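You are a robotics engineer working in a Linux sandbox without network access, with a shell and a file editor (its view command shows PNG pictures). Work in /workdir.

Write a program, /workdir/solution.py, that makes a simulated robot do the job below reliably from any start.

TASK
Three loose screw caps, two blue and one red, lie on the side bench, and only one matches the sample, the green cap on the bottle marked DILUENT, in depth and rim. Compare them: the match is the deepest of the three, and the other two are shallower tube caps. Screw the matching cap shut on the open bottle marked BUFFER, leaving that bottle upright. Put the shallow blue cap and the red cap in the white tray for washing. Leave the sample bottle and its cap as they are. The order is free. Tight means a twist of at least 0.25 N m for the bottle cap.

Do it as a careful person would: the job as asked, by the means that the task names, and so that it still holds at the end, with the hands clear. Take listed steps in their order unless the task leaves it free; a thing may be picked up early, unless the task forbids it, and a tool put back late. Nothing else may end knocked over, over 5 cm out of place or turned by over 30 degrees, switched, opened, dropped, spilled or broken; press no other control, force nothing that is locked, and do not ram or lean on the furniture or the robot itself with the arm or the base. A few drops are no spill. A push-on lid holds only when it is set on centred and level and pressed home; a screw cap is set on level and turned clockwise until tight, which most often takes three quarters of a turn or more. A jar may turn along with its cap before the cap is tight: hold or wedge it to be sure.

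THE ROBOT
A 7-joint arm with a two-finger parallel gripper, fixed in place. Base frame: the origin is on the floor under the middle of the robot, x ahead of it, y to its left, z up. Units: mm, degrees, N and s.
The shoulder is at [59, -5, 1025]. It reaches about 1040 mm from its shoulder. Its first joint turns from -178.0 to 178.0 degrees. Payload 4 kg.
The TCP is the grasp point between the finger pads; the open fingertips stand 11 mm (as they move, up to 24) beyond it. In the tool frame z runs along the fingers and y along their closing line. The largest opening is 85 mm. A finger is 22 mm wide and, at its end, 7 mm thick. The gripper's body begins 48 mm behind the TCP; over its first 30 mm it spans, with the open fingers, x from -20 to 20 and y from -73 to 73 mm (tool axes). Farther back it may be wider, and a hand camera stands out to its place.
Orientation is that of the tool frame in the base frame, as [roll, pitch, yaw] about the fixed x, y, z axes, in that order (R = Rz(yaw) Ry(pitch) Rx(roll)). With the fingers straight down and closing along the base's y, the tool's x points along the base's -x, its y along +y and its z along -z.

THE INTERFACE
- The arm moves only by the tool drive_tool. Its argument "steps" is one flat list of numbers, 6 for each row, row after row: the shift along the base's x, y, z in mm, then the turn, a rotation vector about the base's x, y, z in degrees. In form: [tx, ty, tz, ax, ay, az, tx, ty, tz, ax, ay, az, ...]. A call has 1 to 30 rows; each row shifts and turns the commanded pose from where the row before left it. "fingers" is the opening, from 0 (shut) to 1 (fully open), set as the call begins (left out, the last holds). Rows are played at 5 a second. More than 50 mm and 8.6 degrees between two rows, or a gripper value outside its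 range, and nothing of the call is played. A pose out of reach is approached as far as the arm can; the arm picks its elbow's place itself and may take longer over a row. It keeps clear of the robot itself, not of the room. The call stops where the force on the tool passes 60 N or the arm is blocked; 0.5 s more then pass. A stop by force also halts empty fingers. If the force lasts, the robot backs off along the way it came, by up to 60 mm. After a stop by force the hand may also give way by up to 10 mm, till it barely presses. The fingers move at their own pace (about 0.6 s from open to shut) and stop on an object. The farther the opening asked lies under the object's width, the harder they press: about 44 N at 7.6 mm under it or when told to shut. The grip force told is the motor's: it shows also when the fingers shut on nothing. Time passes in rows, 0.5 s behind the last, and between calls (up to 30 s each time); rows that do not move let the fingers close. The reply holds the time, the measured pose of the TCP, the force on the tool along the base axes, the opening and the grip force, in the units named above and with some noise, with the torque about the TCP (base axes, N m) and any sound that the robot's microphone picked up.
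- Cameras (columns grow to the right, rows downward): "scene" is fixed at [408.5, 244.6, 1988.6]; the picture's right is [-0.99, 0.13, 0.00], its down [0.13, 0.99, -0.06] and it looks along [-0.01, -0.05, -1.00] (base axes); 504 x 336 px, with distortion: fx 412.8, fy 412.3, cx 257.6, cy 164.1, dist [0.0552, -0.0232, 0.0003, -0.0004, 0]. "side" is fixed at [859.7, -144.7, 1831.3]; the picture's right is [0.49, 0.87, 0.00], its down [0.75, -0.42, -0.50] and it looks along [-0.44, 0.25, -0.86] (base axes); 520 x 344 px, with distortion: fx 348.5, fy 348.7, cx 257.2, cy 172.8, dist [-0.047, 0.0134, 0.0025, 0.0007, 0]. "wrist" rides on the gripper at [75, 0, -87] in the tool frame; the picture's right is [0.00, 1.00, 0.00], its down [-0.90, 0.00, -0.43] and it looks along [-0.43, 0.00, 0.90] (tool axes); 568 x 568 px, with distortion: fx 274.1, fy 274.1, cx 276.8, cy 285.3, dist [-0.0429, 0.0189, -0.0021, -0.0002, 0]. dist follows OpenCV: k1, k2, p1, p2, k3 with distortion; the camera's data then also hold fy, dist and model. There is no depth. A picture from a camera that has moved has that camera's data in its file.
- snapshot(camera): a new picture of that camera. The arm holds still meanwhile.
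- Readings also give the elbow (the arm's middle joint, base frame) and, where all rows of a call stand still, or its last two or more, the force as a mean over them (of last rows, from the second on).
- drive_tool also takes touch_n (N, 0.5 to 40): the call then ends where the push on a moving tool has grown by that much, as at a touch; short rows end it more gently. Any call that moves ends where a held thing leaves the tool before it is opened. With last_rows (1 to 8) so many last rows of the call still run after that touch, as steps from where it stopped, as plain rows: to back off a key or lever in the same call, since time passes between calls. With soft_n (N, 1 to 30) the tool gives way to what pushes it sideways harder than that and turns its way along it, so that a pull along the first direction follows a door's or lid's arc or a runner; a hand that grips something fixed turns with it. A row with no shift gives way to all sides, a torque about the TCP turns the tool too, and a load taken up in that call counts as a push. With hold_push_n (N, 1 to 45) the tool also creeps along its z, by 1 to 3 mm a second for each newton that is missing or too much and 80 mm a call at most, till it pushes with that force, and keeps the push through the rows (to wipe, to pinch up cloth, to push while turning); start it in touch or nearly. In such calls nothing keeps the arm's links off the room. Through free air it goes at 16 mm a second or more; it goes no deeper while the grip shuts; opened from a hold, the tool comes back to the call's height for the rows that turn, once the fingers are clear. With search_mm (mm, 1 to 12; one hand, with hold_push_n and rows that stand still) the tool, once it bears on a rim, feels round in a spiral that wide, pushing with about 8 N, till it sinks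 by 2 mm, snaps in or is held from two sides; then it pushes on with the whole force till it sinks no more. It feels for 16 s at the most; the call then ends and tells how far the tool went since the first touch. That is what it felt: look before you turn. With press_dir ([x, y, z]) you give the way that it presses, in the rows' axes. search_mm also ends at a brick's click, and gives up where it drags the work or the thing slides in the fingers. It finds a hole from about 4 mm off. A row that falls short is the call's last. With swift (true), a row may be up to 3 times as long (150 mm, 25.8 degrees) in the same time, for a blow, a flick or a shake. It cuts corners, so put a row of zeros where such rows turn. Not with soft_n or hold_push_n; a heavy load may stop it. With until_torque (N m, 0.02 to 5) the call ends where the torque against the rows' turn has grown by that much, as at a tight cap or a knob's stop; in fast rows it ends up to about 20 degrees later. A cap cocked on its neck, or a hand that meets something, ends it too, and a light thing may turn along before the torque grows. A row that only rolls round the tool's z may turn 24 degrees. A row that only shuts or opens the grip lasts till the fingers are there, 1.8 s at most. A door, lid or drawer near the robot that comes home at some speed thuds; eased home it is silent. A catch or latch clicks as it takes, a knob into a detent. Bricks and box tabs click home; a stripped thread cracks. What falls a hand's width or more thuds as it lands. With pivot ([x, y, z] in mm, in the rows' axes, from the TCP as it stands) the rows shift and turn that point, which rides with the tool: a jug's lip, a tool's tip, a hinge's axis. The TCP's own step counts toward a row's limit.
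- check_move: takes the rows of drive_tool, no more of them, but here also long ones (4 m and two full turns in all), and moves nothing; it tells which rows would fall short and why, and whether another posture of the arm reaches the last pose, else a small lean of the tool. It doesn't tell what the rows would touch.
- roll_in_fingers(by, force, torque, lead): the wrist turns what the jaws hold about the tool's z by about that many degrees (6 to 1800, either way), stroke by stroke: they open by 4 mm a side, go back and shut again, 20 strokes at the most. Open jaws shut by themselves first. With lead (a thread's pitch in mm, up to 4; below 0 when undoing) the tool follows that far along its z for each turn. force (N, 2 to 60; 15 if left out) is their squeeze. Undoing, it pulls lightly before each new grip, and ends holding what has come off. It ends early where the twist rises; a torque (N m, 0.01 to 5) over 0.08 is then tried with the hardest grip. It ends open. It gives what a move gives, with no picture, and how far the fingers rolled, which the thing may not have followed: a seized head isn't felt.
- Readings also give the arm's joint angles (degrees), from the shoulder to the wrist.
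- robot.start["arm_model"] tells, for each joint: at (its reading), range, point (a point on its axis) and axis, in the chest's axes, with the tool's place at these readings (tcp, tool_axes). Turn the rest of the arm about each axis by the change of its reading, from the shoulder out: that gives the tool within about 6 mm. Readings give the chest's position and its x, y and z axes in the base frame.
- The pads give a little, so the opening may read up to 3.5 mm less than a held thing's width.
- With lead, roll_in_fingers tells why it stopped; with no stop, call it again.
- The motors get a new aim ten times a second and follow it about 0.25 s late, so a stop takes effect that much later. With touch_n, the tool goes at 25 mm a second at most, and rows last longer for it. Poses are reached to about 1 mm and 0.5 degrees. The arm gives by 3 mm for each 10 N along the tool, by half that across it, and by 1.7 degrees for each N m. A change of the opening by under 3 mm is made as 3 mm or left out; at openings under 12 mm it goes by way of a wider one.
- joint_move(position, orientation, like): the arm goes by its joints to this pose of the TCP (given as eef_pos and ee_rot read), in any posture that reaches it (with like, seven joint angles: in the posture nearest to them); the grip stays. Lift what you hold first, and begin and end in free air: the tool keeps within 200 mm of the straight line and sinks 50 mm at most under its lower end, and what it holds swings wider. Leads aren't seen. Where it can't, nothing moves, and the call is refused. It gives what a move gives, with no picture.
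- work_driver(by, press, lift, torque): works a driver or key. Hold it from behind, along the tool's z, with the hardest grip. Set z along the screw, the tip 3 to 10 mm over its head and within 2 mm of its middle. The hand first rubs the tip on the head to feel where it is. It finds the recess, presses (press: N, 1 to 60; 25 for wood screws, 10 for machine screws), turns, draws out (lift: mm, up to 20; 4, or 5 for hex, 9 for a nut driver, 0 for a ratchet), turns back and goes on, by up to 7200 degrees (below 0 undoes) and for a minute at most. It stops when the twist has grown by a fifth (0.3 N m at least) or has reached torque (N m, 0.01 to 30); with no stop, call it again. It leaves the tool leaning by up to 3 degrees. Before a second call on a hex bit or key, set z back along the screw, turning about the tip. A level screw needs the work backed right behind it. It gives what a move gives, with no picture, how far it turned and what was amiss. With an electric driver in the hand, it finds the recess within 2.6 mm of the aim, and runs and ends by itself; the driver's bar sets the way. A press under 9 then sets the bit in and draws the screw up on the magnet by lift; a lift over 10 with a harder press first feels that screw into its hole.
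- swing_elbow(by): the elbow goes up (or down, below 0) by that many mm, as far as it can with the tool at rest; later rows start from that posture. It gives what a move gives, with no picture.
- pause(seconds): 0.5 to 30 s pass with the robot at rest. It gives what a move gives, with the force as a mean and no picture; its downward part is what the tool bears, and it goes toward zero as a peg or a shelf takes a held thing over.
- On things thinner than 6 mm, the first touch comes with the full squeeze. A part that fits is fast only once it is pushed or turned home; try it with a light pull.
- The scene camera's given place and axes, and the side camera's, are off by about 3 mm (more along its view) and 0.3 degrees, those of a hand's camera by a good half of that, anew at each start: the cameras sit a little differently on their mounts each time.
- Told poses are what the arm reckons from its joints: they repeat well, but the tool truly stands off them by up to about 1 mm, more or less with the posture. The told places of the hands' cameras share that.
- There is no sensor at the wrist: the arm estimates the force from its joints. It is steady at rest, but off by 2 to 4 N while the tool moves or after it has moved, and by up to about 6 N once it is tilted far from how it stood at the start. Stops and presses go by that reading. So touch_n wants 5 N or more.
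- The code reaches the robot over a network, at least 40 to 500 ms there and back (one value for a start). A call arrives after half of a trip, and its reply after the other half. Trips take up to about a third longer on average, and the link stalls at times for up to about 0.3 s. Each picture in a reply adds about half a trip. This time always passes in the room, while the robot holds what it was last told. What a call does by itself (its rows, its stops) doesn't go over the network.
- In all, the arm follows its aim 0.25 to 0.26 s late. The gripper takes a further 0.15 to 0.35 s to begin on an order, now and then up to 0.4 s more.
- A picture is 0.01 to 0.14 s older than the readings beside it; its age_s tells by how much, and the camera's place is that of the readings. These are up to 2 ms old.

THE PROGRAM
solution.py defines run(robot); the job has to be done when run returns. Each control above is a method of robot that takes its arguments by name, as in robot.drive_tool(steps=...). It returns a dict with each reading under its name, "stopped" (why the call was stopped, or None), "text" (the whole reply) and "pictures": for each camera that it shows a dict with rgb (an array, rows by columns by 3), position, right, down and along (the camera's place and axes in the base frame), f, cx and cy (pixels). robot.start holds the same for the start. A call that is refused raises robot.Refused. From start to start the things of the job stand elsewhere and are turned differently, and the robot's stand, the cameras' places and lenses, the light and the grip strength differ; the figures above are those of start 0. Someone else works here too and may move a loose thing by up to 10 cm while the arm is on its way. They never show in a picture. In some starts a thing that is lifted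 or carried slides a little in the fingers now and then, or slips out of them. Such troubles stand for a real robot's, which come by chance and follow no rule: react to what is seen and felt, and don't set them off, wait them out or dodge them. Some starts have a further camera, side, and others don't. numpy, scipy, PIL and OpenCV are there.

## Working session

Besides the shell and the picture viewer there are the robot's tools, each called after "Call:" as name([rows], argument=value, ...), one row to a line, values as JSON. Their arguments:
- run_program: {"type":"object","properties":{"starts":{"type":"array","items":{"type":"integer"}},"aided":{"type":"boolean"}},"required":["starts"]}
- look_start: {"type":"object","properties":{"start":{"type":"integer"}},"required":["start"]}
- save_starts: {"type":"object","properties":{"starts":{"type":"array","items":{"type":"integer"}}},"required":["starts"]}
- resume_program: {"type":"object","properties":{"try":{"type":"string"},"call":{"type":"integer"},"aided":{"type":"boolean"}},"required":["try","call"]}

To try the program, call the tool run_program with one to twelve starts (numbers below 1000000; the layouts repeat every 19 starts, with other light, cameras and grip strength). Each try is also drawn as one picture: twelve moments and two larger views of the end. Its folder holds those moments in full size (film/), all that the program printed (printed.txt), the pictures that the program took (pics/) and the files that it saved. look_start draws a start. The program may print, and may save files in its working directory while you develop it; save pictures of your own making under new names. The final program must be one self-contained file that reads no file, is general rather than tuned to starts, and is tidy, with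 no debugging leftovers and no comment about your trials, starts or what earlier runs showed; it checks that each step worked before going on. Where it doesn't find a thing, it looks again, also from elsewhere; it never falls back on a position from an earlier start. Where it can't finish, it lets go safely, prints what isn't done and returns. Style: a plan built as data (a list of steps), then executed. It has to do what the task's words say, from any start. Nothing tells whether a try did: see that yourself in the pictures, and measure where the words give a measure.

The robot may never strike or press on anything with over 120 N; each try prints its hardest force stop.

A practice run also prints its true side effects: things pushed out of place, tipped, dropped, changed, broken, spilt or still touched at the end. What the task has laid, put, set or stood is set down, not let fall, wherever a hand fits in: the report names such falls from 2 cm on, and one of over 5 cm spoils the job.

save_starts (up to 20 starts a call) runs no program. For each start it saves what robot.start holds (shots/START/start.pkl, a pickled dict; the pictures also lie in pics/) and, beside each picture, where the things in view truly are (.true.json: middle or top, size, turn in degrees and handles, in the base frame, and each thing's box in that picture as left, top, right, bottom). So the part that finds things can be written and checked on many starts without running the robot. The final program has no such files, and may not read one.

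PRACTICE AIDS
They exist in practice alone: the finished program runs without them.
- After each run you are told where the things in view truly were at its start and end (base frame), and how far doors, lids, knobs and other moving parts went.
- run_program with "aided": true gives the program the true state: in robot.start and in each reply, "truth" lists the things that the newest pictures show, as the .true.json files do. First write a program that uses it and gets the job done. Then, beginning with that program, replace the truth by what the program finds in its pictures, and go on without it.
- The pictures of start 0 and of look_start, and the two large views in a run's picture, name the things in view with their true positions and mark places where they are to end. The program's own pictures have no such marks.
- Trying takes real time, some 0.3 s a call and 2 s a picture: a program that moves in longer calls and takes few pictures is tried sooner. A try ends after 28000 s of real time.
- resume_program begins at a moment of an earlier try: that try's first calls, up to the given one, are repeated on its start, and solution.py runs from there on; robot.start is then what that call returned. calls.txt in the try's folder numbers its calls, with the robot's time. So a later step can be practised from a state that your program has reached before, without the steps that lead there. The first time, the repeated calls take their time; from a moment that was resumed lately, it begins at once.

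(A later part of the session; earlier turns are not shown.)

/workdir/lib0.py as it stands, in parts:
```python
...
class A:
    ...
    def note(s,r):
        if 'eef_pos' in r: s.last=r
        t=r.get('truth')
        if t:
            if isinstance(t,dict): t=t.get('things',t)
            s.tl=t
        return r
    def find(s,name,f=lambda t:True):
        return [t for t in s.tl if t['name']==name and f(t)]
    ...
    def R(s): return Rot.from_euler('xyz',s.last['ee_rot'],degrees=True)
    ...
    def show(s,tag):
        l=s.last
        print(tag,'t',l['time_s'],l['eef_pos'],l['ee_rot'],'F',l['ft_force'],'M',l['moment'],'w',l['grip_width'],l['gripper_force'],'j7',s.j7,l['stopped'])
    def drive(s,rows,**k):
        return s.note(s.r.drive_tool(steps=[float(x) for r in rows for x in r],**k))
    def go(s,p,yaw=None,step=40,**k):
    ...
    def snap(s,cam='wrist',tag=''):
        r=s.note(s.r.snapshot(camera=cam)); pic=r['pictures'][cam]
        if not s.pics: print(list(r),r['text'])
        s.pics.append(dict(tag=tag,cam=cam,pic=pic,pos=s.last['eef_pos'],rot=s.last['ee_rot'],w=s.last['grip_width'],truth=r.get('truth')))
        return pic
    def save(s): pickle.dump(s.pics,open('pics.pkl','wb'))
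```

Call:
resume_program(try="runs/004_start0", call=65, aided=true)

```text
start 0: the program ran to its end; ended at 114 s after 32 calls; force stops 0; side effects: buffer/cap is still touched; picture: runs/005_start0/film.png
truly, at the start (base frame, mm): buffer bottle middle [428.0, 267.0, 966.0], turned -29.0 degrees; tall tube cap middle [629.0, 78.0, 906.0], turned -135.0 degrees; reagent reservoir middle [298.0, 442.0, 921.0], turned -30.0 degrees; tall tube cap middle [629.0, 191.0, 906.0], turned -135.0 degrees; diluent bottle middle [729.0, -43.0, 966.0], turned -31.0 degrees; bottle cap middle [729.0, -43.0, 1028.0], turned -31.0 degrees; bottle cap middle [516.0, 219.0, 908.0], turned -135.0 degrees
truly, at the end (base frame, mm): buffer bottle middle [436.0, 269.0, 966.0], turned -128.0 degrees; tall tube cap middle [629.0, 78.0, 906.0], turned -135.0 degrees; reagent reservoir middle [298.0, 442.0, 921.0], turned -30.0 degrees; tall tube cap middle [629.0, 191.0, 906.0], turned -135.0 degrees; diluent bottle middle [729.0, -43.0, 966.0], turned -31.0 degrees; bottle cap middle [436.0, 269.0, 1028.0], turned 125.0 degrees; stirrer plate heat dial middle [586.0, 324.0, 950.0], turned to 270.0 degrees (shut 270.0, open 0.0); stirrer plate stir dial middle [649.0, 261.0, 950.0], turned to 0.0 degrees (shut 0.0, open 180.0); tall tube middle [463.0, 513.0, 959.0], turned -135.0 degrees; tall tube stand middle [424.0, 552.0, 925.0], turned -135.0 degrees; stirrer plate middle [717.0, 392.0, 950.0], turned -45.0 degrees; tall tube middle [385.0, 591.0, 959.0], turned -135.0 degrees; conical flask middle [573.0, 615.0, 972.0], turned -45.0 degrees; sponge middle [191.0, 545.0, 916.0]; bottle cap middle [729.0, -43.0, 1028.0], turned -31.0 degrees
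truly, parts that move: stirrer plate heat dial turns from 270 (shut) to 0 (open) degrees: 270 at the start, 270 to 270 on the way, 270 at the end; stirrer plate stir dial turns from 0 (shut) to 180 (open) degrees: 0 at the start, 0 to 0 on the way, 0 at the end
 1029.0], -145.0, 0)]
turn t 96.4 [429.0, 266.0, 1046.5] [-179.4, 0.2, -79.3] F [0.4, -3.0, 24.1] M [-0.2, 0.25, 0.32] w 34.6 43.8 j7 -120.1 None
      [('buffer', [430.0, 267.0, 966.0], -56.0, 0), ('bottle', [430.0, 267.0, 1029.0], -155.0, 0)]
push35 t 98.2 [429.2, 266.4, 1046.5] [-179.4, 0.3, -79.7] F [-2.7, -4.6, 34.8] M [-0.06, 0.34, 0.25] w 34.6 43.6 j7 -120.5 None
      [('buffer', [430.0, 267.0, 966.0], -57.0, 0), ('bottle', [430.0, 267.0, 1029.0], -155.0, 0)]
turn t 99.9 [429.0, 267.4, 1046.8] [-179.3, 0.4, -89.2] F [-2.0, -2.7, 36.4] M [-0.13, 0.32, 0.4] w 34.6 43.4 j7 -129.4 None
      [('buffer', [430.0, 268.0, 966.0], -63.0, 0), ('bottle', [430.0, 268.0, 1029.0], -165.0, 0)]
turn t 101.7 [429.3, 267.9, 1046.6] [-179.3, 0.6, -99.1] F [-1.9, -2.3, 33.5] M [-0.13, 0.35, 0.15] w 34.6 44.1 j7 -138.6 None
      [('buffer', [431.0, 269.0, 966.0], -72.0, 0), ('bottle', [430.0, 269.0, 1029.0], -175.0, 0)]
turn t 103.5 [429.7, 267.9, 1046.5] [-179.4, 1.1, -109.2] F [-0.7, -1.6, 33.7] M [-0.16, 0.17, 0.15] w 34.6 43.9 j7 -147.8 None
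      [('buffer', [432.0, 269.0, 966.0], -83.0, 0), ('bottle', [432.0, 269.0, 1029.0], 175.0, 0)]
turn t 105.2 [429.9, 267.9, 1046.5] [-179.3, 1.2, -119.3] F [-0.2, -1.9, 36.2] M [-0.06, 0.19, 0.3] w 34.6 43.8 j7 -157.3 None
      [('buffer', [432.0, 269.0, 966.0], -92.0, 0), ('bottle', [432.0, 269.0, 1029.0], 165.0, 0)]
push45 t 107.0 [430.0, 268.0, 1046.4] [-179.3, 1.4, -119.5] F [-1.6, -2.8, 44.5] M [-0.05, 0.23, 0.16] w 34.6 43.6 j7 -157.5 None
      [('buffer', [432.0, 269.0, 966.0], -92.0, 0), ('bottle', [432.0, 269.0, 1029.0], 165.0, 0)]
turn t 108.7 [430.4, 269.0, 1046.3] [-179.4, 2.0, -129.1] F [0.1, -1.0, 43.7] M [-0.1, 0.1, 0.23] w 34.6 43.4 j7 -166.3 None
      [('buffer', [433.0, 270.0, 966.0], -99.0, 0), ('bottle', [433.0, 270.0, 1028.0], 155.0, 0)]
turn t 110.5 [431.0, 269.6, 1046.2] [-179.6, 2.2, -139.0] F [-1.9, -0.7, 45.0] M [-0.2, -0.07, 0.23] w 34.6 43.5 j7 -175.6 None
      [('buffer', [433.0, 270.0, 966.0], -108.0, 0), ('bottle', [433.0, 270.0, 1028.0], 146.0, 0)]
turn t 112.3 [432.0, 269.3, 1046.0] [179.8, 2.3, -149.4] F [1.6, 1.4, 46.3] M [-0.23, 0.28, 0.24] w 34.6 44.0 j7 -176.5 None
      [('buffer', [435.0, 270.0, 966.0], -119.0, 0), ('bottle', [435.0, 270.0, 1028.0], 135.0, 0)]
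turn t 114.0 [433.6, 268.4, 1045.8] [179.4, 2.3, -159.3] F [2.1, 1.4, 47.0] M [-0.04, -0.18, 0.24] w 34.6 43.6 j7 -176.8 None
      [('buffer', [436.0, 269.0, 966.0], -128.0, 0), ('bottle', [436.0, 269.0, 1028.0], 125.0, 0)]
```

```bash
cd /workdir; cat $(ls -d runs/* | tail -1)/printed.txt | cut -c1-200
```

```text
begin t 87.6 [429.4, 266.8, 1046.9] [-179.6, 0.0, -39.5] F [0.7, -1.0, 13.9] M [-0.22, 0.27, -0.06] w 34.6 44.0 j7 -83.6 None
['stopped', 'text', 'taken', 'truth', 'pictures'] taken
      [('buffer', [430.0, 267.0, 966.0], -32.0, 0), ('bottle', [430.0, 267.0, 1029.0], -115.0, 0)]
push25 t 89.4 [429.3, 266.8, 1046.8] [-179.5, -0.1, -39.6] F [-0.5, -2.1, 24.3] M [-0.3, 0.4, -0.07] w 34.6 43.4 j7 -83.6 None
      [('buffer', [430.0, 267.0, 966.0], -32.0, 0), ('bottle', [430.0, 267.0, 1029.0], -115.0, 0)]
turn t 91.1 [429.3, 266.8, 1046.7] [-179.5, 0.0, -49.7] F [0.3, -3.0, 24.3] M [-0.16, 0.38, 0.08] w 34.6 43.2 j7 -92.9 None
      [('buffer', [430.0, 267.0, 966.0], -32.0, 0), ('bottle', [430.0, 267.0, 1029.0], -125.0, 0)]
turn t 92.9 [429.3, 266.8, 1046.7] [-179.4, 0.1, -59.2] F [-0.4, -1.0, 25.3] M [-0.38, 0.2, 0.21] w 34.6 43.6 j7 -101.6 None
      [('buffer', [430.0, 268.0, 966.0], -37.0, 0), ('bottle', [430.0, 268.0, 1029.0], -135.0, 0)]
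turn t 94.7 [429.4, 266.5, 1046.6] [-179.4, 0.1, -69.3] F [-0.2, -2.2, 25.6] M [-0.18, 0.25, 0.18] w 34.6 43.4 j7 -110.9 None
      [('buffer', [430.0, 267.0, 966.0], -46.0, 0), ('bottle', [430.0, 267.0, 1029.0], -145.0, 0)]
turn t 96.4 [429.0, 266.0, 1046.5] [-179.4, 0.2, -79.3] F [0.4, -3.0, 24.1] M [-0.2, 0.25, 0.32] w 34.6 43.8 j7 -120.1 None
      [('buffer', [430.0, 267.0, 966.0], -56.0, 0), ('bottle', [430.0, 267.0, 1029.0], -155.0, 0)]
push35 t 98.2 [429.2, 266.4, 1046.5] [-179.4, 0.3, -79.7] F [-2.7, -4.6, 34.8] M [-0.06, 0.34, 0.25] w 34.6 43.6 j7 -120.5 None
      [('buffer', [430.0, 267.0, 966.0], -57.0, 0), ('bottle', [430.0, 267.0, 1029.0], -155.0, 0)]
turn t 99.9 [429.0, 267.4, 1046.8] [-179.3, 0.4, -89.2] F [-2.0, -2.7, 36.4] M [-0.13, 0.32, 0.4] w 34.6 43.4 j7 -129.4 None
      [('buffer', [430.0, 268.0, 966.0], -63.0, 0), ('bottle', [430.0, 268.0, 1029.0], -165.0, 0)]
turn t 101.7 [429.3, 267.9, 1046.6] [-179.3, 0.6, -99.1] F [-1.9, -2.3, 33.5] M [-0.13, 0.35, 0.15] w 34.6 44.1 j7 -138.6 None
      [('buffer', [431.0, 269.0, 966.0], -72.0, 0), ('bottle', [430.0, 269.0, 1029.0], -175.0, 0)]
turn t 103.5 [429.7, 267.9, 1046.5] [-179.4, 1.1, -109.2] F [-0.7, -1.6, 33.7] M [-0.16, 0.17, 0.15] w 34.6 43.9 j7 -147.8 None
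      [('buffer', [432.0, 269.0, 966.0], -83.0, 0), ('bottle', [432.0, 269.0, 1029.0], 175.0, 0)]
turn t 105.2 [429.9, 267.9, 1046.5] [-179.3, 1.2, -119.3] F [-0.2, -1.9, 36.2] M [-0.06, 0.19, 0.3] w 34.6 43.8 j7 -157.3 None
      [('buffer', [432.0, 269.0, 966.0], -92.0, 0), ('bottle', [432.0, 269.0, 1029.0], 165.0, 0)]
push45 t 107.0 [430.0, 268.0, 1046.4] [-179.3, 1.4, -119.5] F [-1.6, -2.8, 44.5] M [-0.05, 0.23, 0.16] w 34.6 43.6 j7 -157.5 None
      [('buffer', [432.0, 269.0, 966.0], -92.0, 0), ('bottle', [432.0, 269.0, 1029.0], 165.0, 0)]
turn t 108.7 [430.4, 269.0, 1046.3] [-179.4, 2.0, -129.1] F [0.1, -1.0, 43.7] M [-0.1, 0.1, 0.23] w 34.6 43.4 j7 -166.3 None
      [('buffer', [433.0, 270.0, 966.0], -99.0, 0), ('bottle', [433.0, 270.0, 1028.0], 155.0, 0)]
turn t 110.5 [431.0, 269.6, 1046.2] [-179.6, 2.2, -139.0] F [-1.9, -0.7, 45.0] M [-0.2, -0.07, 0.23] w 34.6 43.5 j7 -175.6 None
      [('buffer', [433.0, 270.0, 966.0], -108.0, 0), ('bottle', [433.0, 270.0, 1028.0], 146.0, 0)]
turn t 112.3 [432.0, 269.3, 1046.0] [179.8, 2.3, -149.4] F [1.6, 1.4, 46.3] M [-0.23, 0.28, 0.24] w 34.6 44.0 j7 -176.5 None
      [('buffer', [435.0, 270.0, 966.0], -119.0, 0), ('bottle', [435.0, 270.0, 1028.0], 135.0, 0)]
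turn t 114.0 [433.6, 268.4, 1045.8] [179.4, 2.3, -159.3] F [2.1, 1.4, 47.0] M [-0.04, -0.18, 0.24] w 34.6 43.6 j7 -176.8 None
      [('buffer', [436.0, 269.0, 966.0], -128.0, 0), ('bottle', [436.0, 269.0, 1028.0], 125.0, 0)]
```

```bash
cd /workdir; cat > e3.py <<'E'
def st(a,tag):
    a.show(tag); a.snap('scene')
    print('     ',[(t['name'][:6],t['centre'],t['yaw'],t['tilt']) for t in a.tl if 'bottle' in t['name'] and t['centre'][0]<600])
def mz(a,n=6,sec=.5):
    v=[a.note(a.r.pause(seconds=sec))['moment'][2] for i in range(n)]
    print('   Mz',v,round(np.mean(v),3),'Fz',a.last['ft_force'][2],a.last['ee_rot'])
def run(robot):
    a=A(robot); 
    mz(a,10); print(a.last['text']); mz(a,6,2.0)
    a.drive([[0]*6]*15,hold_push_n=45); st(a,'push'); print(a.last['text']); mz(a,10)
    for T in (0.15,0.1,0.1,0.1,0.1):
        a.drive([[0,0,0,0,0,-1]]*25,hold_push_n=45,until_torque=T); st(a,f'turn{T}'); mz(a,10)
        if a.j7<-160: break
    st(a,'end')
    a.save()
E
cat lib0.py e3.py > solution.py
```

```text
(no output)
```

Call:
resume_program(try="runs/004_start0", call=65, aided=true)

```text
start 0: the program ran to its end; ended at 193 s after 89 calls; force stops 0; side effects: buffer/cap is still touched; picture: runs/006_start0/film.png
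truly, at the start (base frame, mm): buffer bottle middle [428.0, 267.0, 966.0], turned -29.0 degrees; tall tube cap middle [629.0, 78.0, 906.0], turned -135.0 degrees; reagent reservoir middle [298.0, 442.0, 921.0], turned -30.0 degrees; tall tube cap middle [629.0, 191.0, 906.0], turned -135.0 degrees; diluent bottle middle [729.0, -43.0, 966.0], turned -31.0 degrees; bottle cap middle [729.0, -43.0, 1028.0], turned -31.0 degrees; bottle cap middle [516.0, 219.0, 908.0], turned -135.0 degrees
truly, at the end (base frame, mm): buffer bottle middle [434.0, 271.0, 966.0], turned -34.0 degrees; tall tube cap middle [629.0, 78.0, 906.0], turned -135.0 degrees; reagent reservoir middle [298.0, 442.0, 921.0], turned -30.0 degrees; tall tube cap middle [629.0, 191.0, 906.0], turned -135.0 degrees; diluent bottle middle [729.0, -43.0, 966.0], turned -31.0 degrees; bottle cap middle [434.0, 271.0, 1029.0], turned -133.0 degrees; stirrer plate heat dial middle [586.0, 324.0, 950.0], turned to 270.0 degrees (shut 270.0, open 0.0); stirrer plate stir dial middle [649.0, 261.0, 950.0], turned to 0.0 degrees (shut 0.0, open 180.0); tall tube middle [463.0, 513.0, 959.0], turned -135.0 degrees; tall tube stand middle [424.0, 552.0, 925.0], turned -135.0 degrees; stirrer plate middle [717.0, 392.0, 950.0], turned -45.0 degrees; tall tube middle [385.0, 591.0, 959.0], turned -135.0 degrees; conical flask middle [573.0, 615.0, 972.0], turned -45.0 degrees; sponge middle [191.0, 545.0, 916.0]; bottle cap middle [729.0, -43.0, 1028.0], turned -31.0 degrees
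truly, parts that move: stirrer plate heat dial turns from 270 (shut) to 0 (open) degrees: 270 at the start, 270 to 270 on the way, 270 at the end; stirrer plate stir dial turns from 0 (shut) to 180 (open) degrees: 0 at the start, 0 to 0 on the way, 0 at the end
7, -0.0005, 1.0]]
   Mz [-0.17, -0.17, -0.17, -0.17, -0.17, -0.16, -0.17, -0.18, -0.17, -0.17] -0.17 Fz 44.4 [-178.9, -0.4, -39.9]
turn0.15 t 129.7 [430.2, 268.6, 1046.8] [-179.1, -0.3, -43.6] F [0.0, -0.7, 2.4] M [-0.19, 0.22, 0.0] w 34.6 43.9 j7 -87.4 stopped in row 5: the torque grew by the amount asked; the commanded pose is now the measured one
      [('buffer', [431.0, 269.0, 966.0], -32.0, 0), ('bottle', [431.0, 269.0, 1029.0], -119.0, 0)]
   Mz [0.01, 0.0, 0.0, 0.01, 0.0, 0.0, 0.01, 0.01, -0.01, 0.01] 0.004 Fz 3.0 [-179.0, -0.3, -43.6]
turn0.1 t 142.7 [431.3, 269.3, 1046.5] [-178.6, -0.4, -47.0] F [-0.3, -2.1, 5.1] M [-0.05, 0.13, 0.08] w 34.6 44.3 j7 -90.5 stopped in row 5: the torque grew by the amount asked; the commanded pose is now the measured one
      [('buffer', [432.0, 270.0, 967.0], -32.0, 0), ('bottle', [432.0, 270.0, 1029.0], -123.0, 0)]
   Mz [0.08, 0.09, 0.07, 0.08, 0.07, 0.08, 0.08, 0.09, 0.08, 0.07] 0.079 Fz 4.7 [-178.6, -0.5, -47.0]
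turn0.1 t 156.7 [433.0, 270.3, 1046.3] [-178.0, -0.5, -56.0] F [-0.5, 0.2, 1.4] M [-0.17, -0.01, -0.04] w 34.6 44.2 j7 -98.9 stopped in row 11: the torque grew by the amount asked; the commanded pose is now the measured one
      [('buffer', [434.0, 271.0, 967.0], -32.0, 0), ('bottle', [434.0, 271.0, 1029.0], -132.0, 0)]
   Mz [-0.04, -0.04, -0.04, -0.04, -0.05, -0.04, -0.05, -0.04, -0.04, -0.05] -0.043 Fz 2.1 [-177.9, -0.5, -56.0]
turn0.1 t 168.9 [432.6, 270.4, 1046.3] [-178.0, -0.5, -56.8] F [0.1, -0.9, 1.3] M [0.1, 0.18, -0.04] w 34.6 43.6 j7 -99.6 stopped in row 3: the torque grew by the amount asked; the commanded pose is now the measured one
      [('buffer', [433.0, 271.0, 966.0], -33.0, 0), ('bottle', [433.0, 271.0, 1029.0], -132.0, 0)]
   Mz [-0.06, -0.03, -0.05, -0.05, -0.05, -0.04, -0.05, -0.05, -0.06, -0.05] -0.049 Fz 0.5 [-178.0, -0.5, -56.7]
turn0.1 t 181.2 [432.9, 270.6, 1046.3] [-178.0, -0.5, -57.5] F [-0.6, -1.0, 0.8] M [0.01, 0.08, -0.06] w 34.6 44.2 j7 -100.3 stopped in row 3: the torque grew by the amount asked; the commanded pose is now the measured one
      [('buffer', [434.0, 271.0, 966.0], -34.0, 0), ('bottle', [434.0, 271.0, 1029.0], -133.0, 0)]
   Mz [-0.06, -0.08, -0.07, -0.08, -0.07, -0.07, -0.08, -0.07, -0.07, -0.06] -0.071 Fz 0.5 [-178.0, -0.5, -57.6]
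end t 192.4 [433.1, 270.6, 1046.3] [-178.0, -0.5, -57.6] F [-0.6, -0.9, 0.5] M [0.0, 0.04, -0.06] w 34.6 43.7 j7 -100.3 None
      [('buffer', [434.0, 271.0, 966.0], -34.0, 0), ('bottle', [434.0, 271.0, 1029.0], -133.0, 0)]
```

```bash
cd /workdir; cat $(ls -d runs/* | tail -1)/printed.txt | cut -c1-260
```

```text
   Mz [-0.06, -0.06, -0.06, -0.07, -0.07, -0.07, -0.07, -0.07, -0.07, -0.08] -0.068 Fz 13.9 [-179.6, 0.0, -39.6]
time_s: 97.5
eef_pos: [429.3, 266.9, 1046.9]
ee_rot: [-179.6, 0.0, -39.6]
ft_force: [0.5, -0.9, 13.9]
mean force: [0.49, -0.93, 13.89]
moment: [-0.18, 0.26, -0.08]
grip_width: 34.6
gripper_force: 43.4
joint angles: [19.1, 22.3, -24.8, 80.6, 9.3, 78.7, -83.6]
elbow: [211.0, 45.9, 1415.0]
chest position: [-0.2, -0.1, 1024.6]
chest axes: [[1.0, 0.0, 0.0002], [0.0, 1.0, 0.0001], [-0.0002, -0.0001, 1.0]]
   Mz [-0.06, -0.07, -0.06, -0.07, -0.07, -0.06] -0.065 Fz 13.8 [-179.6, 0.1, -39.5]
push t 116.7 [429.2, 267.4, 1046.6] [-179.0, -0.3, -39.9] F [-2.5, -2.8, 44.8] M [-0.35, 0.57, -0.17] w 34.6 43.1 j7 -84.0 None
['stopped', 'text', 'taken', 'truth', 'pictures'] taken
      [('buffer', [430.0, 268.0, 966.0], -32.0, 0), ('bottle', [429.0, 268.0, 1029.0], -116.0, 0)]
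time_s: 116.7
eef_pos: [429.2, 267.4, 1046.6]
ee_rot: [-179.0, -0.3, -39.9]
ft_force: [-2.5, -2.8, 44.8]
mean force: [-2.25, -2.69, 41.73]
moment: [-0.35, 0.57, -0.17]
grip_width: 34.6
gripper_force: 43.1
joint angles: [19.3, 22.0, -24.6, 81.2, 9.3, 77.8, -84.0]
elbow: [207.9, 45.8, 1416.0]
joints allow a turn about the tool's z of: [100.0, -310.0]
chest position: [-0.5, -0.5, 1024.9]
chest axes: [[1.0, 0.0, 0.0007], [0.0, 1.0, 0.0005], [-0.0007, -0.0005, 1.0]]
   Mz [-0.17, -0.17, -0.17, -0.17, -0.17, -0.16, -0.17, -0.18, -0.17, -0.17] -0.17 Fz 44.4 [-178.9, -0.4, -39.9]
turn0.15 t 129.7 [430.2, 268.6, 1046.8] [-179.1, -0.3, -43.6] F [0.0, -0.7, 2.4] M [-0.19, 0.22, 0.0] w 34.6 43.9 j7 -87.4 stopped in row 5: the torque grew by the amount asked; the commanded pose is now the measured one
      [('buffer', [431.0, 269.0, 966.0], -32.0, 0), ('bottle', [431.0, 269.0, 1029.0], -119.0, 0)]
   Mz [0.01, 0.0, 0.0, 0.01, 0.0, 0.0, 0.01, 0.01, -0.01, 0.01] 0.004 Fz 3.0 [-179.0, -0.3, -43.6]
turn0.1 t 142.7 [431.3, 269.3, 1046.5] [-178.6, -0.4, -47.0] F [-0.3, -2.1, 5.1] M [-0.05, 0.13, 0.08] w 34.6 44.3 j7 -90.5 stopped in row 5: the torque grew by the amount asked; the commanded pose is now the measured one
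      [('buffer', [432.0, 270.0, 967.0], -32.0, 0), ('bottle', [432.0, 270.0, 1029.0], -123.0, 0)]
   Mz [0.08, 0.09, 0.07, 0.08, 0.07, 0.08, 0.08, 0.09, 0.08, 0.07] 0.079 Fz 4.7 [-178.6, -0.5, -47.0]
turn0.1 t 156.7 [433.0, 270.3, 1046.3] [-178.0, -0.5, -56.0] F [-0.5, 0.2, 1.4] M [-0.17, -0.01, -0.04] w 34.6 44.2 j7 -98.9 stopped in row 11: the torque grew by the amount asked; the commanded pose is now the measured one
      [('buffer', [434.0, 271.0, 967.0], -32.0, 0), ('bottle', [434.0, 271.0, 1029.0], -132.0, 0)]
   Mz [-0.04, -0.04, -0.04, -0.04, -0.05, -0.04, -0.05, -0.04, -0.04, -0.05] -0.043 Fz 2.1 [-177.9, -0.5, -56.0]
turn0.1 t 168.9 [432.6, 270.4, 1046.3] [-178.0, -0.5, -56.8] F [0.1, -0.9, 1.3] M [0.1, 0.18, -0.04] w 34.6 43.6 j7 -99.6 stopped in row 3: the torque grew by the amount asked; the commanded pose is now the measured one
      [('buffer', [433.0, 271.0, 966.0], -33.0, 0), ('bottle', [433.0, 271.0, 1029.0], -132.0, 0)]
   Mz [-0.06, -0.03, -0.05, -0.05, -0.05, -0.04, -0.05, -0.05, -0.06, -0.05] -0.049 Fz 0.5 [-178.0, -0.5, -56.7]
turn0.1 t 181.2 [432.9, 270.6, 1046.3] [-178.0, -0.5, -57.5] F [-0.6, -1.0, 0.8] M [0.01, 0.08, -0.06] w 34.6 44.2 j7 -100.3 stopped in row 3: the torque grew by the amount asked; the commanded pose is now the measured one
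      [('buffer', [434.0, 271.0, 966.0], -34.0, 0), ('bottle', [434.0, 271.0, 1029.0], -133.0, 0)]
   Mz [-0.06, -0.08, -0.07, -0.08, -0.07, -0.07, -0.08, -0.07, -0.07, -0.06] -0.071 Fz 0.5 [-178.0, -0.5, -57.6]
end t 192.4 [433.1, 270.6, 1046.3] [-178.0, -0.5, -57.6] F [-0.6, -0.9, 0.5] M [0.0, 0.04, -0.06] w 34.6 43.7 j7 -100.3 None
      [('buffer', [434.0, 271.0, 966.0], -34.0, 0), ('bottle', [434.0, 271.0, 1029.0], -133.0, 0)]
```

```bash
cd /workdir; cat > e3.py <<'E'
def st(a,tag):
    a.show(tag); a.snap('scene')
    print('     ',[(t['name'][:6],t['centre'],t['yaw'],t['tilt']) for t in a.tl if 'bottle' in t['name'] and t['centre'][0]<600])
def mz(a,n=6,sec=.5):
    v=[a.note(a.r.pause(seconds=sec))['moment'][2] for i in range(n)]
    print('   Mz',v,round(np.mean(v),3),'Fz',a.last['ft_force'][2],a.last['ee_rot'])
def run(robot):
    a=A(robot); 
    for F in (15,30,45,45):
        y=a.yaw
        a.drive([[0]*6]*2,fingers=55/85); st(a,'open'); mz(a,3)
        a.go([430,267,1047],a.yaw+(60-a.j7)); a.go([430,267,1047]); 
        v=[]
        for i in range(10):
            a.drive([[0,0,0,0,0,-2]]*2); v.append(a.last['moment'][2])
        print('free',v,np.mean(v))
        a.snap('scene'); b=a.find('buffer bottle')[0]['centre']; a.go([b[0],b[1],1047]);a.go([b[0],b[1],1047])
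        a.drive([[0]*6]*2,fingers=0); st(a,'shut')
        a.drive([[0]*6]*8+[[0,0,0,0,0,-2]]*15,hold_push_n=F); st(a,f'turn{F}'); mz(a,6)
        v=[]
        for i in range(10):
            a.drive([[0,0,0,0,0,-2]]*2); v.append(a.last['moment'][2])
        print('load',v,np.mean(v)); st(a,'after'); mz(a,4)
        a.drive([[0,0,a.last['ft_force'][2]*.3/3,0,0,0]]*3); st(a,'unload'); mz(a,2)
    a.save()
E
cat lib0.py e3.py > solution.py
```

```text
(no output)
```

Call:
resume_program(try="runs/004_start0", call=65, aided=true)

```text
start 0: the program ran to its end; ended at 304 s after 196 calls; force stops 0; side effects: buffer/cap is still touched; picture: runs/007_start0/film.png
truly, at the start (base frame, mm): buffer bottle middle [428.0, 267.0, 966.0], turned -29.0 degrees; tall tube cap middle [629.0, 78.0, 906.0], turned -135.0 degrees; reagent reservoir middle [298.0, 442.0, 921.0], turned -30.0 degrees; tall tube cap middle [629.0, 191.0, 906.0], turned -135.0 degrees; diluent bottle middle [729.0, -43.0, 966.0], turned -31.0 degrees; bottle cap middle [729.0, -43.0, 1028.0], turned -31.0 degrees; bottle cap middle [516.0, 219.0, 908.0], turned -135.0 degrees
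truly, at the end (base frame, mm): buffer bottle middle [442.0, 272.0, 966.0], turned 73.0 degrees; tall tube cap middle [629.0, 78.0, 906.0], turned -135.0 degrees; reagent reservoir middle [298.0, 442.0, 921.0], turned -30.0 degrees; tall tube cap middle [629.0, 191.0, 906.0], turned -135.0 degrees; diluent bottle middle [729.0, -43.0, 966.0], turned -31.0 degrees; bottle cap middle [442.0, 272.0, 1029.0], turned -33.0 degrees; stirrer plate heat dial middle [586.0, 324.0, 950.0], turned to 270.0 degrees (shut 270.0, open 0.0); stirrer plate stir dial middle [649.0, 261.0, 950.0], turned to 0.0 degrees (shut 0.0, open 180.0); tall tube middle [463.0, 513.0, 959.0], turned -135.0 degrees; tall tube stand middle [424.0, 552.0, 925.0], turned -135.0 degrees; stirrer plate middle [717.0, 392.0, 950.0], turned -45.0 degrees; tall tube middle [385.0, 591.0, 959.0], turned -135.0 degrees; conical flask middle [573.0, 615.0, 972.0], turned -45.0 degrees; sponge middle [191.0, 545.0, 916.0]; bottle cap middle [729.0, -43.0, 1028.0], turned -31.0 degrees
truly, parts that move: stirrer plate heat dial turns from 270 (shut) to 0 (open) degrees: 270 at the start, 270 to 270 on the way, 270 at the end; stirrer plate stir dial turns from 0 (shut) to 180 (open) degrees: 0 at the start, 0 to 0 on the way, 0 at the end
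67.0, 1029.0], 105.0, 0)]
turn45 t 225.3 [434.8, 272.4, 1046.4] [179.7, -1.6, 36.2] F [0.7, 0.0, 44.3] M [-0.04, 0.02, 0.32] w 34.6 43.2 j7 -12.0 None
      [('buffer', [435.0, 272.0, 966.0], -178.0, 0), ('bottle', [435.0, 272.0, 1028.0], 76.0, 0)]
   Mz [0.13, 0.06, 0.03, 0.01, 0.0, 0.0] 0.038 Fz 44.6 [179.7, -1.7, 35.6]
load [0.35, 0.29, 0.32, 0.18, 0.33, 0.34, 0.22, 0.18, 0.24, 0.34] 0.279
after t 242.1 [436.3, 271.0, 1046.0] [-179.1, -1.6, -3.8] F [0.6, -1.2, 42.1] M [-0.06, -0.03, 0.34] w 34.6 43.9 j7 -48.0 None
      [('buffer', [437.0, 271.0, 966.0], 142.0, 0), ('bottle', [437.0, 271.0, 1028.0], 37.0, 0)]
   Mz [0.21, 0.15, 0.11, 0.09] 0.14 Fz 41.9 [-179.1, -1.6, -4.4]
unload t 247.9 [436.3, 270.9, 1046.1] [-179.2, -1.3, -4.4] F [2.8, 0.5, 21.8] M [0.14, -0.21, 0.08] w 34.6 44.1 j7 -48.4 None
      [('buffer', [437.0, 271.0, 966.0], 142.0, 0), ('bottle', [437.0, 271.0, 1029.0], 36.0, 0)]
   Mz [0.08, 0.08] 0.08 Fz 22.0 [-179.2, -1.2, -4.4]
open t 252.0 [436.4, 270.5, 1046.3] [-179.3, -1.1, -4.4] F [-0.4, -1.1, 0.6] M [0.12, 0.1, -0.03] w 55.1 0.1 j7 -48.3 None
      [('buffer', [437.0, 270.0, 966.0], 142.0, 0), ('bottle', [437.0, 270.0, 1029.0], 36.0, 0)]
   Mz [-0.03, -0.03, -0.04] -0.033 Fz 0.5 [-179.3, -1.1, -4.4]
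free [-0.08, -0.15, -0.02, 0.03, -0.07, -0.14, 0.01, 0.01, -0.01, -0.18] -0.06000000000000001
shut t 274.0 [437.2, 270.1, 1046.8] [-180.0, 0.0, 64.0] F [-0.9, -0.2, 1.1] M [-0.04, -0.21, -0.05] w 33.8 43.5 j7 14.4 None
      [('buffer', [437.0, 270.0, 967.0], 142.0, 1), ('bottle', [438.0, 270.0, 1029.0], 36.0, 1)]
turn45 t 279.3 [439.7, 273.9, 1046.2] [-179.9, -2.2, 34.4] F [-0.2, 0.8, 45.8] M [-0.22, -0.03, 0.38] w 33.8 43.8 j7 -12.2 None
      [('buffer', [441.0, 274.0, 966.0], 113.0, 0), ('bottle', [441.0, 274.0, 1028.0], 7.0, 0)]
   Mz [0.24, 0.17, 0.14, 0.11, 0.11, 0.09] 0.143 Fz 45.8 [-179.8, -2.2, 33.8]
load [0.35, 0.25, 0.28, 0.36, 0.19, 0.28, 0.21, 0.22, 0.15, 0.28] 0.257
after t 296.1 [440.5, 272.3, 1045.8] [-179.2, -2.3, -5.5] F [2.7, -1.6, 43.2] M [0.0, -0.04, 0.28] w 33.8 43.2 j7 -49.0 None
      [('buffer', [442.0, 272.0, 966.0], 74.0, 0), ('bottle', [442.0, 272.0, 1028.0], -32.0, 0)]
   Mz [0.13, 0.07, 0.03, -0.01] 0.055 Fz 43.3 [-179.2, -2.2, -6.0]
unload t 301.9 [440.4, 272.2, 1045.8] [-179.2, -2.0, -6.1] F [5.1, 0.9, 23.1] M [0.2, -0.3, 0.0] w 33.8 43.7 j7 -49.3 None
      [('buffer', [442.0, 272.0, 966.0], 73.0, 0), ('bottle', [442.0, 272.0, 1029.0], -33.0, 0)]
   Mz [-0.02, -0.01] -0.015 Fz 23.1 [-179.2, -1.9, -6.1]
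```

```bash
cd /workdir; cat $(ls -d runs/* | tail -1)/printed.txt | cut -c1-200
```

```text
open t 88.3 [429.2, 266.7, 1047.0] [-179.7, 0.0, -39.6] F [0.5, -0.6, 0.6] M [0.08, 0.22, -0.07] w 55.1 0.1 j7 -83.6 None
['stopped', 'text', 'taken', 'truth', 'pictures'] taken
      [('buffer', [429.0, 267.0, 966.0], -32.0, 0), ('bottle', [429.0, 267.0, 1029.0], -115.0, 0)]
   Mz [-0.08, -0.06, -0.08] -0.073 Fz 0.5 [-179.7, 0.0, -39.6]
free [-0.05, -0.07, -0.08, -0.02, 0.01, -0.14, -0.05, 0.01, 0.03, -0.08] -0.044
shut t 111.0 [428.7, 267.3, 1046.7] [179.7, -0.1, 63.8] F [-0.3, -0.8, 1.0] M [0.13, -0.03, -0.05] w 34.6 43.4 j7 10.3 None
      [('buffer', [430.0, 267.0, 967.0], -32.0, 0), ('bottle', [430.0, 267.0, 1029.0], -115.0, 0)]
turn15 t 116.3 [429.6, 266.8, 1046.7] [179.4, -0.3, 34.2] F [1.3, -2.9, 16.7] M [-0.07, 0.12, 0.07] w 34.6 44.1 j7 -16.0 None
      [('buffer', [431.0, 267.0, 966.0], -50.0, 0), ('bottle', [431.0, 267.0, 1029.0], -145.0, 0)]
   Mz [0.0, -0.02, -0.06, -0.05, -0.06, -0.04] -0.038 Fz 16.4 [179.5, -0.4, 34.0]
load [0.23, -0.05, -0.05, 0.01, -0.02, 0.11, 0.05, 0.12, 0.05, 0.08] 0.053000000000000005
after t 133.1 [429.8, 267.0, 1046.6] [179.6, -0.5, -5.9] F [0.2, -1.0, 16.1] M [-0.12, -0.12, 0.08] w 34.6 43.6 j7 -52.2 None
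      [('buffer', [432.0, 267.0, 966.0], -90.0, 0), ('bottle', [431.0, 267.0, 1029.0], 175.0, 0)]
   Mz [0.01, 0.0, 0.0, 0.01] 0.005 Fz 15.9 [179.6, -0.5, -6.1]
unload t 138.9 [429.9, 267.0, 1046.7] [179.5, -0.4, -6.1] F [0.1, -0.8, 7.2] M [-0.03, -0.28, 0.0] w 34.6 44.2 j7 -52.3 None
      [('buffer', [431.0, 267.0, 966.0], -91.0, 0), ('bottle', [431.0, 267.0, 1029.0], 175.0, 0)]
   Mz [-0.02, 0.0] -0.01 Fz 7.2 [179.5, -0.4, -6.1]
open t 143.0 [429.9, 267.0, 1046.7] [179.5, -0.4, -6.0] F [-0.3, -0.9, 0.4] M [0.09, -0.12, 0.02] w 55.1 0.1 j7 -52.3 None
      [('buffer', [431.0, 267.0, 966.0], -91.0, 0), ('bottle', [431.0, 267.0, 1029.0], 175.0, 0)]
   Mz [0.03, 0.01, 0.01] 0.017 Fz 0.3 [179.5, -0.4, -6.0]
free [0.05, -0.01, -0.07, -0.09, -0.1, -0.06, 0.02, -0.03, -0.12, -0.04] -0.045
shut t 165.2 [430.9, 266.9, 1047.1] [179.9, 0.0, 66.4] F [0.0, -1.0, 0.7] M [-0.09, 0.03, -0.11] w 34.6 43.4 j7 14.1 None
      [('buffer', [432.0, 267.0, 966.0], -91.0, 0), ('bottle', [432.0, 267.0, 1029.0], 175.0, 0)]
turn30 t 170.5 [431.5, 269.3, 1046.8] [179.6, -0.7, 36.5] F [1.0, -1.9, 29.5] M [0.0, 0.34, 0.1] w 34.6 44.1 j7 -12.8 None
      [('buffer', [433.0, 269.0, 966.0], -114.0, 0), ('bottle', [432.0, 269.0, 1029.0], 145.0, 0)]
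   Mz [-0.01, -0.05, -0.08, -0.08, -0.09, -0.08] -0.065 Fz 29.4 [179.6, -0.9, 36.1]
load [0.28, 0.14, 0.17, 0.13, 0.16, 0.16, 0.09, 0.03, 0.11, 0.09] 0.13600000000000004
after t 187.3 [432.7, 267.9, 1046.5] [179.9, -1.1, -3.5] F [0.2, -1.8, 27.6] M [-0.4, -0.06, 0.09] w 34.6 43.3 j7 -49.0 None
      [('buffer', [434.0, 268.0, 966.0], -154.0, 0), ('bottle', [434.0, 268.0, 1029.0], 105.0, 0)]
   Mz [-0.01, -0.06, -0.08, -0.1] -0.062 Fz 27.5 [180.0, -1.1, -3.9]
unload t 193.1 [432.4, 267.8, 1046.6] [180.0, -1.0, -3.9] F [1.9, -0.2, 14.2] M [-0.23, -0.26, -0.09] w 34.6 43.7 j7 -49.3 None
      [('buffer', [434.0, 268.0, 967.0], -154.0, 0), ('bottle', [433.0, 267.0, 1029.0], 105.0, 0)]
   Mz [-0.08, -0.09] -0.085 Fz 14.1 [180.0, -1.0, -3.9]
open t 197.7 [431.8, 267.9, 1046.9] [179.9, -1.0, -3.9] F [0.3, -1.7, -0.4] M [0.22, 0.05, -0.17] w 55.1 0.0 j7 -49.3 None
      [('buffer', [433.0, 268.0, 966.0], -154.0, 0), ('bottle', [433.0, 268.0, 1029.0], 105.0, 0)]
   Mz [-0.16, -0.17, -0.17] -0.167 Fz -0.5 [179.9, -1.0, -3.9]
free [0.0, -0.03, -0.11, -0.08, 0.03, -0.09, -0.04, -0.01, -0.04, -0.07] -0.044
shut t 220.0 [432.9, 268.7, 1047.1] [-180.0, 0.3, 65.5] F [-0.3, -1.3, 0.4] M [0.2, 0.08, -0.09] w 34.6 43.6 j7 14.4 None
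      [('buffer', [433.0, 267.0, 967.0], -154.0, 0), ('bottle', [433.0, 267.0, 1029.0], 105.0, 0)]
turn45 t 225.3 [434.8, 272.4, 1046.4] [179.7, -1.6, 36.2] F [0.7, 0.0, 44.3] M [-0.04, 0.02, 0.32] w 34.6 43.2 j7 -12.0 None
      [('buffer', [435.0, 272.0, 966.0], -178.0, 0), ('bottle', [435.0, 272.0, 1028.0], 76.0, 0)]
   Mz [0.13, 0.06, 0.03, 0.01, 0.0, 0.0] 0.038 Fz 44.6 [179.7, -1.7, 35.6]
load [0.35, 0.29, 0.32, 0.18, 0.33, 0.34, 0.22, 0.18, 0.24, 0.34] 0.279
after t 242.1 [436.3, 271.0, 1046.0] [-179.1, -1.6, -3.8] F [0.6, -1.2, 42.1] M [-0.06, -0.03, 0.34] w 34.6 43.9 j7 -48.0 None
      [('buffer', [437.0, 271.0, 966.0], 142.0, 0), ('bottle', [437.0, 271.0, 1028.0], 37.0, 0)]
   Mz [0.21, 0.15, 0.11, 0.09] 0.14 Fz 41.9 [-179.1, -1.6, -4.4]
unload t 247.9 [436.3, 270.9, 1046.1] [-179.2, -1.3, -4.4] F [2.8, 0.5, 21.8] M [0.14, -0.21, 0.08] w 34.6 44.1 j7 -48.4 None
      [('buffer', [437.0, 271.0, 966.0], 142.0, 0), ('bottle', [437.0, 271.0, 1029.0], 36.0, 0)]
   Mz [0.08, 0.08] 0.08 Fz 22.0 [-179.2, -1.2, -4.4]
open t 252.0 [436.4, 270.5, 1046.3] [-179.3, -1.1, -4.4] F [-0.4, -1.1, 0.6] M [0.12, 0.1, -0.03] w 55.1 0.1 j7 -48.3 None
      [('buffer', [437.0, 270.0, 966.0], 142.0, 0), ('bottle', [437.0, 270.0, 1029.0], 36.0, 0)]
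   Mz [-0.03, -0.03, -0.04] -0.033 Fz 0.5 [-179.3, -1.1, -4.4]
free [-0.08, -0.15, -0.02, 0.03, -0.07, -0.14, 0.01, 0.01, -0.01, -0.18] -0.06000000000000001
shut t 274.0 [437.2, 270.1, 1046.8] [-180.0, 0.0, 64.0] F [-0.9, -0.2, 1.1] M [-0.04, -0.21, -0.05] w 33.8 43.5 j7 14.4 None
      [('buffer', [437.0, 270.0, 967.0], 142.0, 1), ('bottle', [438.0, 270.0, 1029.0], 36.0, 1)]
turn45 t 279.3 [439.7, 273.9, 1046.2] [-179.9, -2.2, 34.4] F [-0.2, 0.8, 45.8] M [-0.22, -0.03, 0.38] w 33.8 43.8 j7 -12.2 None
      [('buffer', [441.0, 274.0, 966.0], 113.0, 0), ('bottle', [441.0, 274.0, 1028.0], 7.0, 0)]
   Mz [0.24, 0.17, 0.14, 0.11, 0.11, 0.09] 0.143 Fz 45.8 [-179.8, -2.2, 33.8]
load [0.35, 0.25, 0.28, 0.36, 0.19, 0.28, 0.21, 0.22, 0.15, 0.28] 0.257
after t 296.1 [440.5, 272.3, 1045.8] [-179.2, -2.3, -5.5] F [2.7, -1.6, 43.2] M [0.0, -0.04, 0.28] w 33.8 43.2 j7 -49.0 None
      [('buffer', [442.0, 272.0, 966.0], 74.0, 0), ('bottle', [442.0, 272.0, 1028.0], -32.0, 0)]
   Mz [0.13, 0.07, 0.03, -0.01] 0.055 Fz 43.3 [-179.2, -2.2, -6.0]
unload t 301.9 [440.4, 272.2, 1045.8] [-179.2, -2.0, -6.1] F [5.1, 0.9, 23.1] M [0.2, -0.3, 0.0] w 33.8 43.7 j7 -49.3 None
      [('buffer', [442.0, 272.0, 966.0], 73.0, 0), ('bottle', [442.0, 272.0, 1029.0], -33.0, 0)]
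   Mz [-0.02, -0.01] -0.015 Fz 23.1 [-179.2, -1.9, -6.1]
```

```bash
cd /workdir; cat > e4.py <<'E'
def run(robot):
    a=A(robot); c=robot.start['pictures']['side']
    al,ri,dn=[np.array(c[k]) for k in ('along','right','down')]
    p=np.array(c['position'])+420*al+90*dn
    a.go([500,-50,1400],-60)
    for name,x in (('x_right',ri),('x_along',-al)):
        z=dn; R=np.column_stack([x,np.cross(z,x),z])
        e=Rot.from_matrix(R).as_euler('xyz',degrees=True)
        try: a.note(robot.joint_move(position=list(map(float,p)),orientation=list(map(float,e))))
        except Exception as ex: print(ex); continue
        a.show(name)
        for w in ((46,) if name=='x_right' else (36,50,85)):
            a.drive([[0]*6]*3,fingers=w/85); a.snap('side',name)
    a.save()
E
cat lib0.py e4.py > solution.py
```

```text
(no output)
```

Call:
run_program(starts=[0], aided=true)

```text
start 0: the program ran to its end; ended at 24 s after 11 calls; force stops 0; side effects: none; picture: runs/008_start0/film.png
truly, at the start (base frame, mm): buffer bottle middle [428.0, 267.0, 966.0], turned -29.0 degrees; tall tube cap middle [629.0, 78.0, 906.0], turned -135.0 degrees; reagent reservoir middle [298.0, 442.0, 921.0], turned -30.0 degrees; tall tube cap middle [629.0, 191.0, 906.0], turned -135.0 degrees; diluent bottle middle [729.0, -43.0, 966.0], turned -31.0 degrees; bottle cap middle [729.0, -43.0, 1028.0], turned -31.0 degrees; bottle cap middle [516.0, 219.0, 908.0], turned -135.0 degrees
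truly, at the end (base frame, mm): buffer bottle middle [428.0, 267.0, 966.0], turned -29.0 degrees; tall tube cap middle [629.0, 78.0, 906.0], turned -135.0 degrees; reagent reservoir middle [298.0, 442.0, 921.0], turned -30.0 degrees; tall tube cap middle [629.0, 191.0, 906.0], turned -135.0 degrees; diluent bottle middle [729.0, -43.0, 966.0], turned -31.0 degrees; bottle cap middle [729.0, -43.0, 1028.0], turned -31.0 degrees
x_right t 11.6 [744.1, -79.5, 1422.3] [120.3, 0.2, 60.5] F [2.9, 0.1, 2.2] M [-0.02, 0.51, -0.37] w 85.3 0.1 j7 61.0 None
['stopped', 'text', 'taken', 'truth', 'pictures'] taken
x_along t 18.8 [743.2, -78.8, 1422.5] [179.7, -60.0, -29.1] F [3.8, -0.2, 1.3] M [0.03, 0.4, -0.38] w 46.1 0.1 j7 -27.7 None
```

```bash
cd /workdir; cat > hand.py <<'E'
import pickle,sys,numpy as np,cv2
from scipy.spatial.transform import Rotation as Rot
P=pickle.load(open(sys.argv[1]+'/pics.pkl','rb')); ims=[]
for q in P:
    c=q['pic']; R=Rot.from_euler('xyz',q['rot'],degrees=True).as_matrix()
    u,v=np.meshgrid(np.arange(-120,120,.6),np.arange(-240,40,.6))
    T=np.stack([u,0*u,v],-1) if q['tag']=='x_right' else np.stack([0*u,u,v],-1)
    W=T@R.T+q['pos']-c['position']; X=W@np.array([c['right'],c['down'],c['along']]).T
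    px,_=cv2.projectPoints(X.reshape(-1,3),np.zeros(3),np.zeros(3),np.array([[c['f'],0,c['cx']],[0,c['fy'],c['cy']],[0,0,1.]]),np.array(c['dist'],float))
    px=px.reshape(*u.shape,2).astype('f4'); im=cv2.remap(c['rgb'][:,:,::-1].copy(),px[...,0],px[...,1],cv2.INTER_CUBIC)
    im=(255*(im/255.)**.6).astype('u1')
    for k in range(-120,121,20): cv2.line(im,(int((k+120)/.6),0),(int((k+120)/.6),999),(0,255,255) if k==0 else (255,120,0),1); cv2.putText(im,str(k),(int((k+120)/.6),10),0,.33,(0,0,255))
    for k in range(-240,41,20): cv2.line(im,(0,int((k+240)/.6)),(999,int((k+240)/.6)),(0,255,255) if k==0 else (255,120,0),1); cv2.putText(im,str(k),(0,int((k+240)/.6)),0,.33,(0,0,255))
    ims.append(im)
cv2.imwrite('v/t.png',np.hstack(ims))
E
python3 hand.py $(ls -d runs/* | tail -1)
```

```text
(no output)
```

View /workdir/v/t.png

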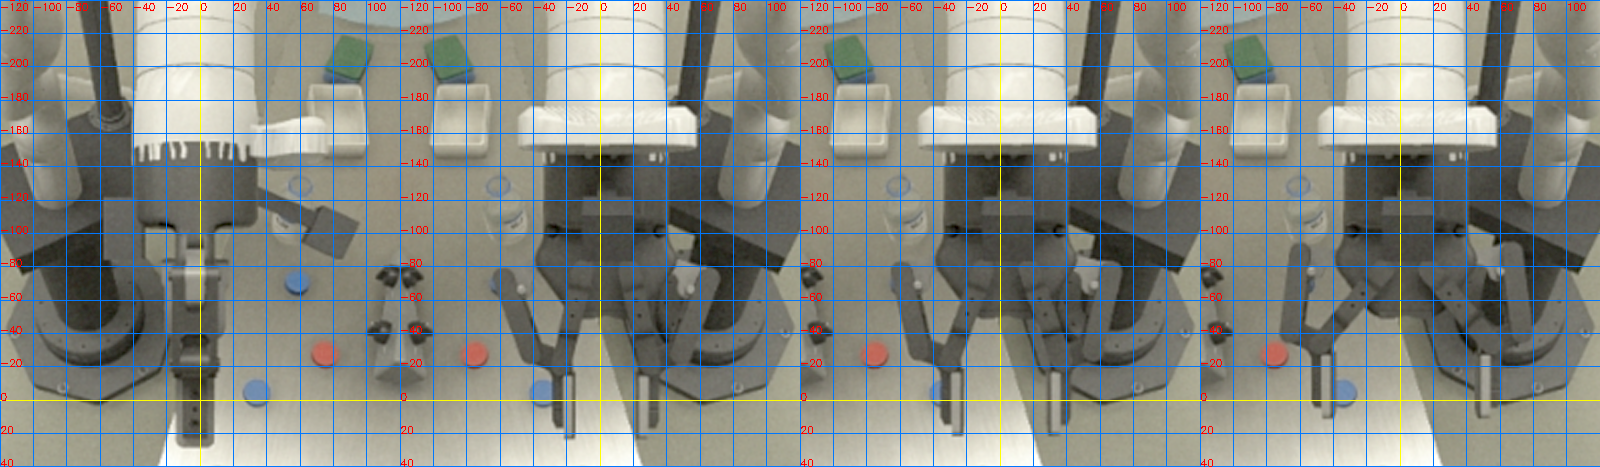

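```bash
cd /workdir; cat > e5.py <<'E'
def st(a,tag):
    a.snap('scene'); l=a.last
    print(tag,l['eef_pos'],l['ee_rot'],'F',l['ft_force'],[(t['name'][:3],t['centre'],t['yaw'],t['tilt']) for t in a.tl if 'bottle' in t['name'] and t['centre'][0]<600])
def run(robot):
    a=A(robot); a.note(robot.pause(seconds=.5)); st(a,'s')
    X=a.R.as_matrix()[:,0]; Y=a.R.as_matrix()[:,1]
    for d in (2*X,3*X,4*X,-5*X,3*Y,-6*X):
        b=np.array(a.find('buffer bottle')[0]['centre'])
        p=[b[0]+d[0]-.7,b[1]+d[1],1066]; a.go(p); a.go(p); st(a,f'over {d.round(1)}')
        a.drive([[0,0,-.8,0,0,0]]*30,touch_n=7); st(a,'  touch')
        a.drive([[0]*6]*8,hold_push_n=10); st(a,'  push')
        a.go([*a.p[:2],1066]); st(a,'  up')
    a.save()
E
cat lib0.py e5.py > solution.py
```

```text
(no output)
```

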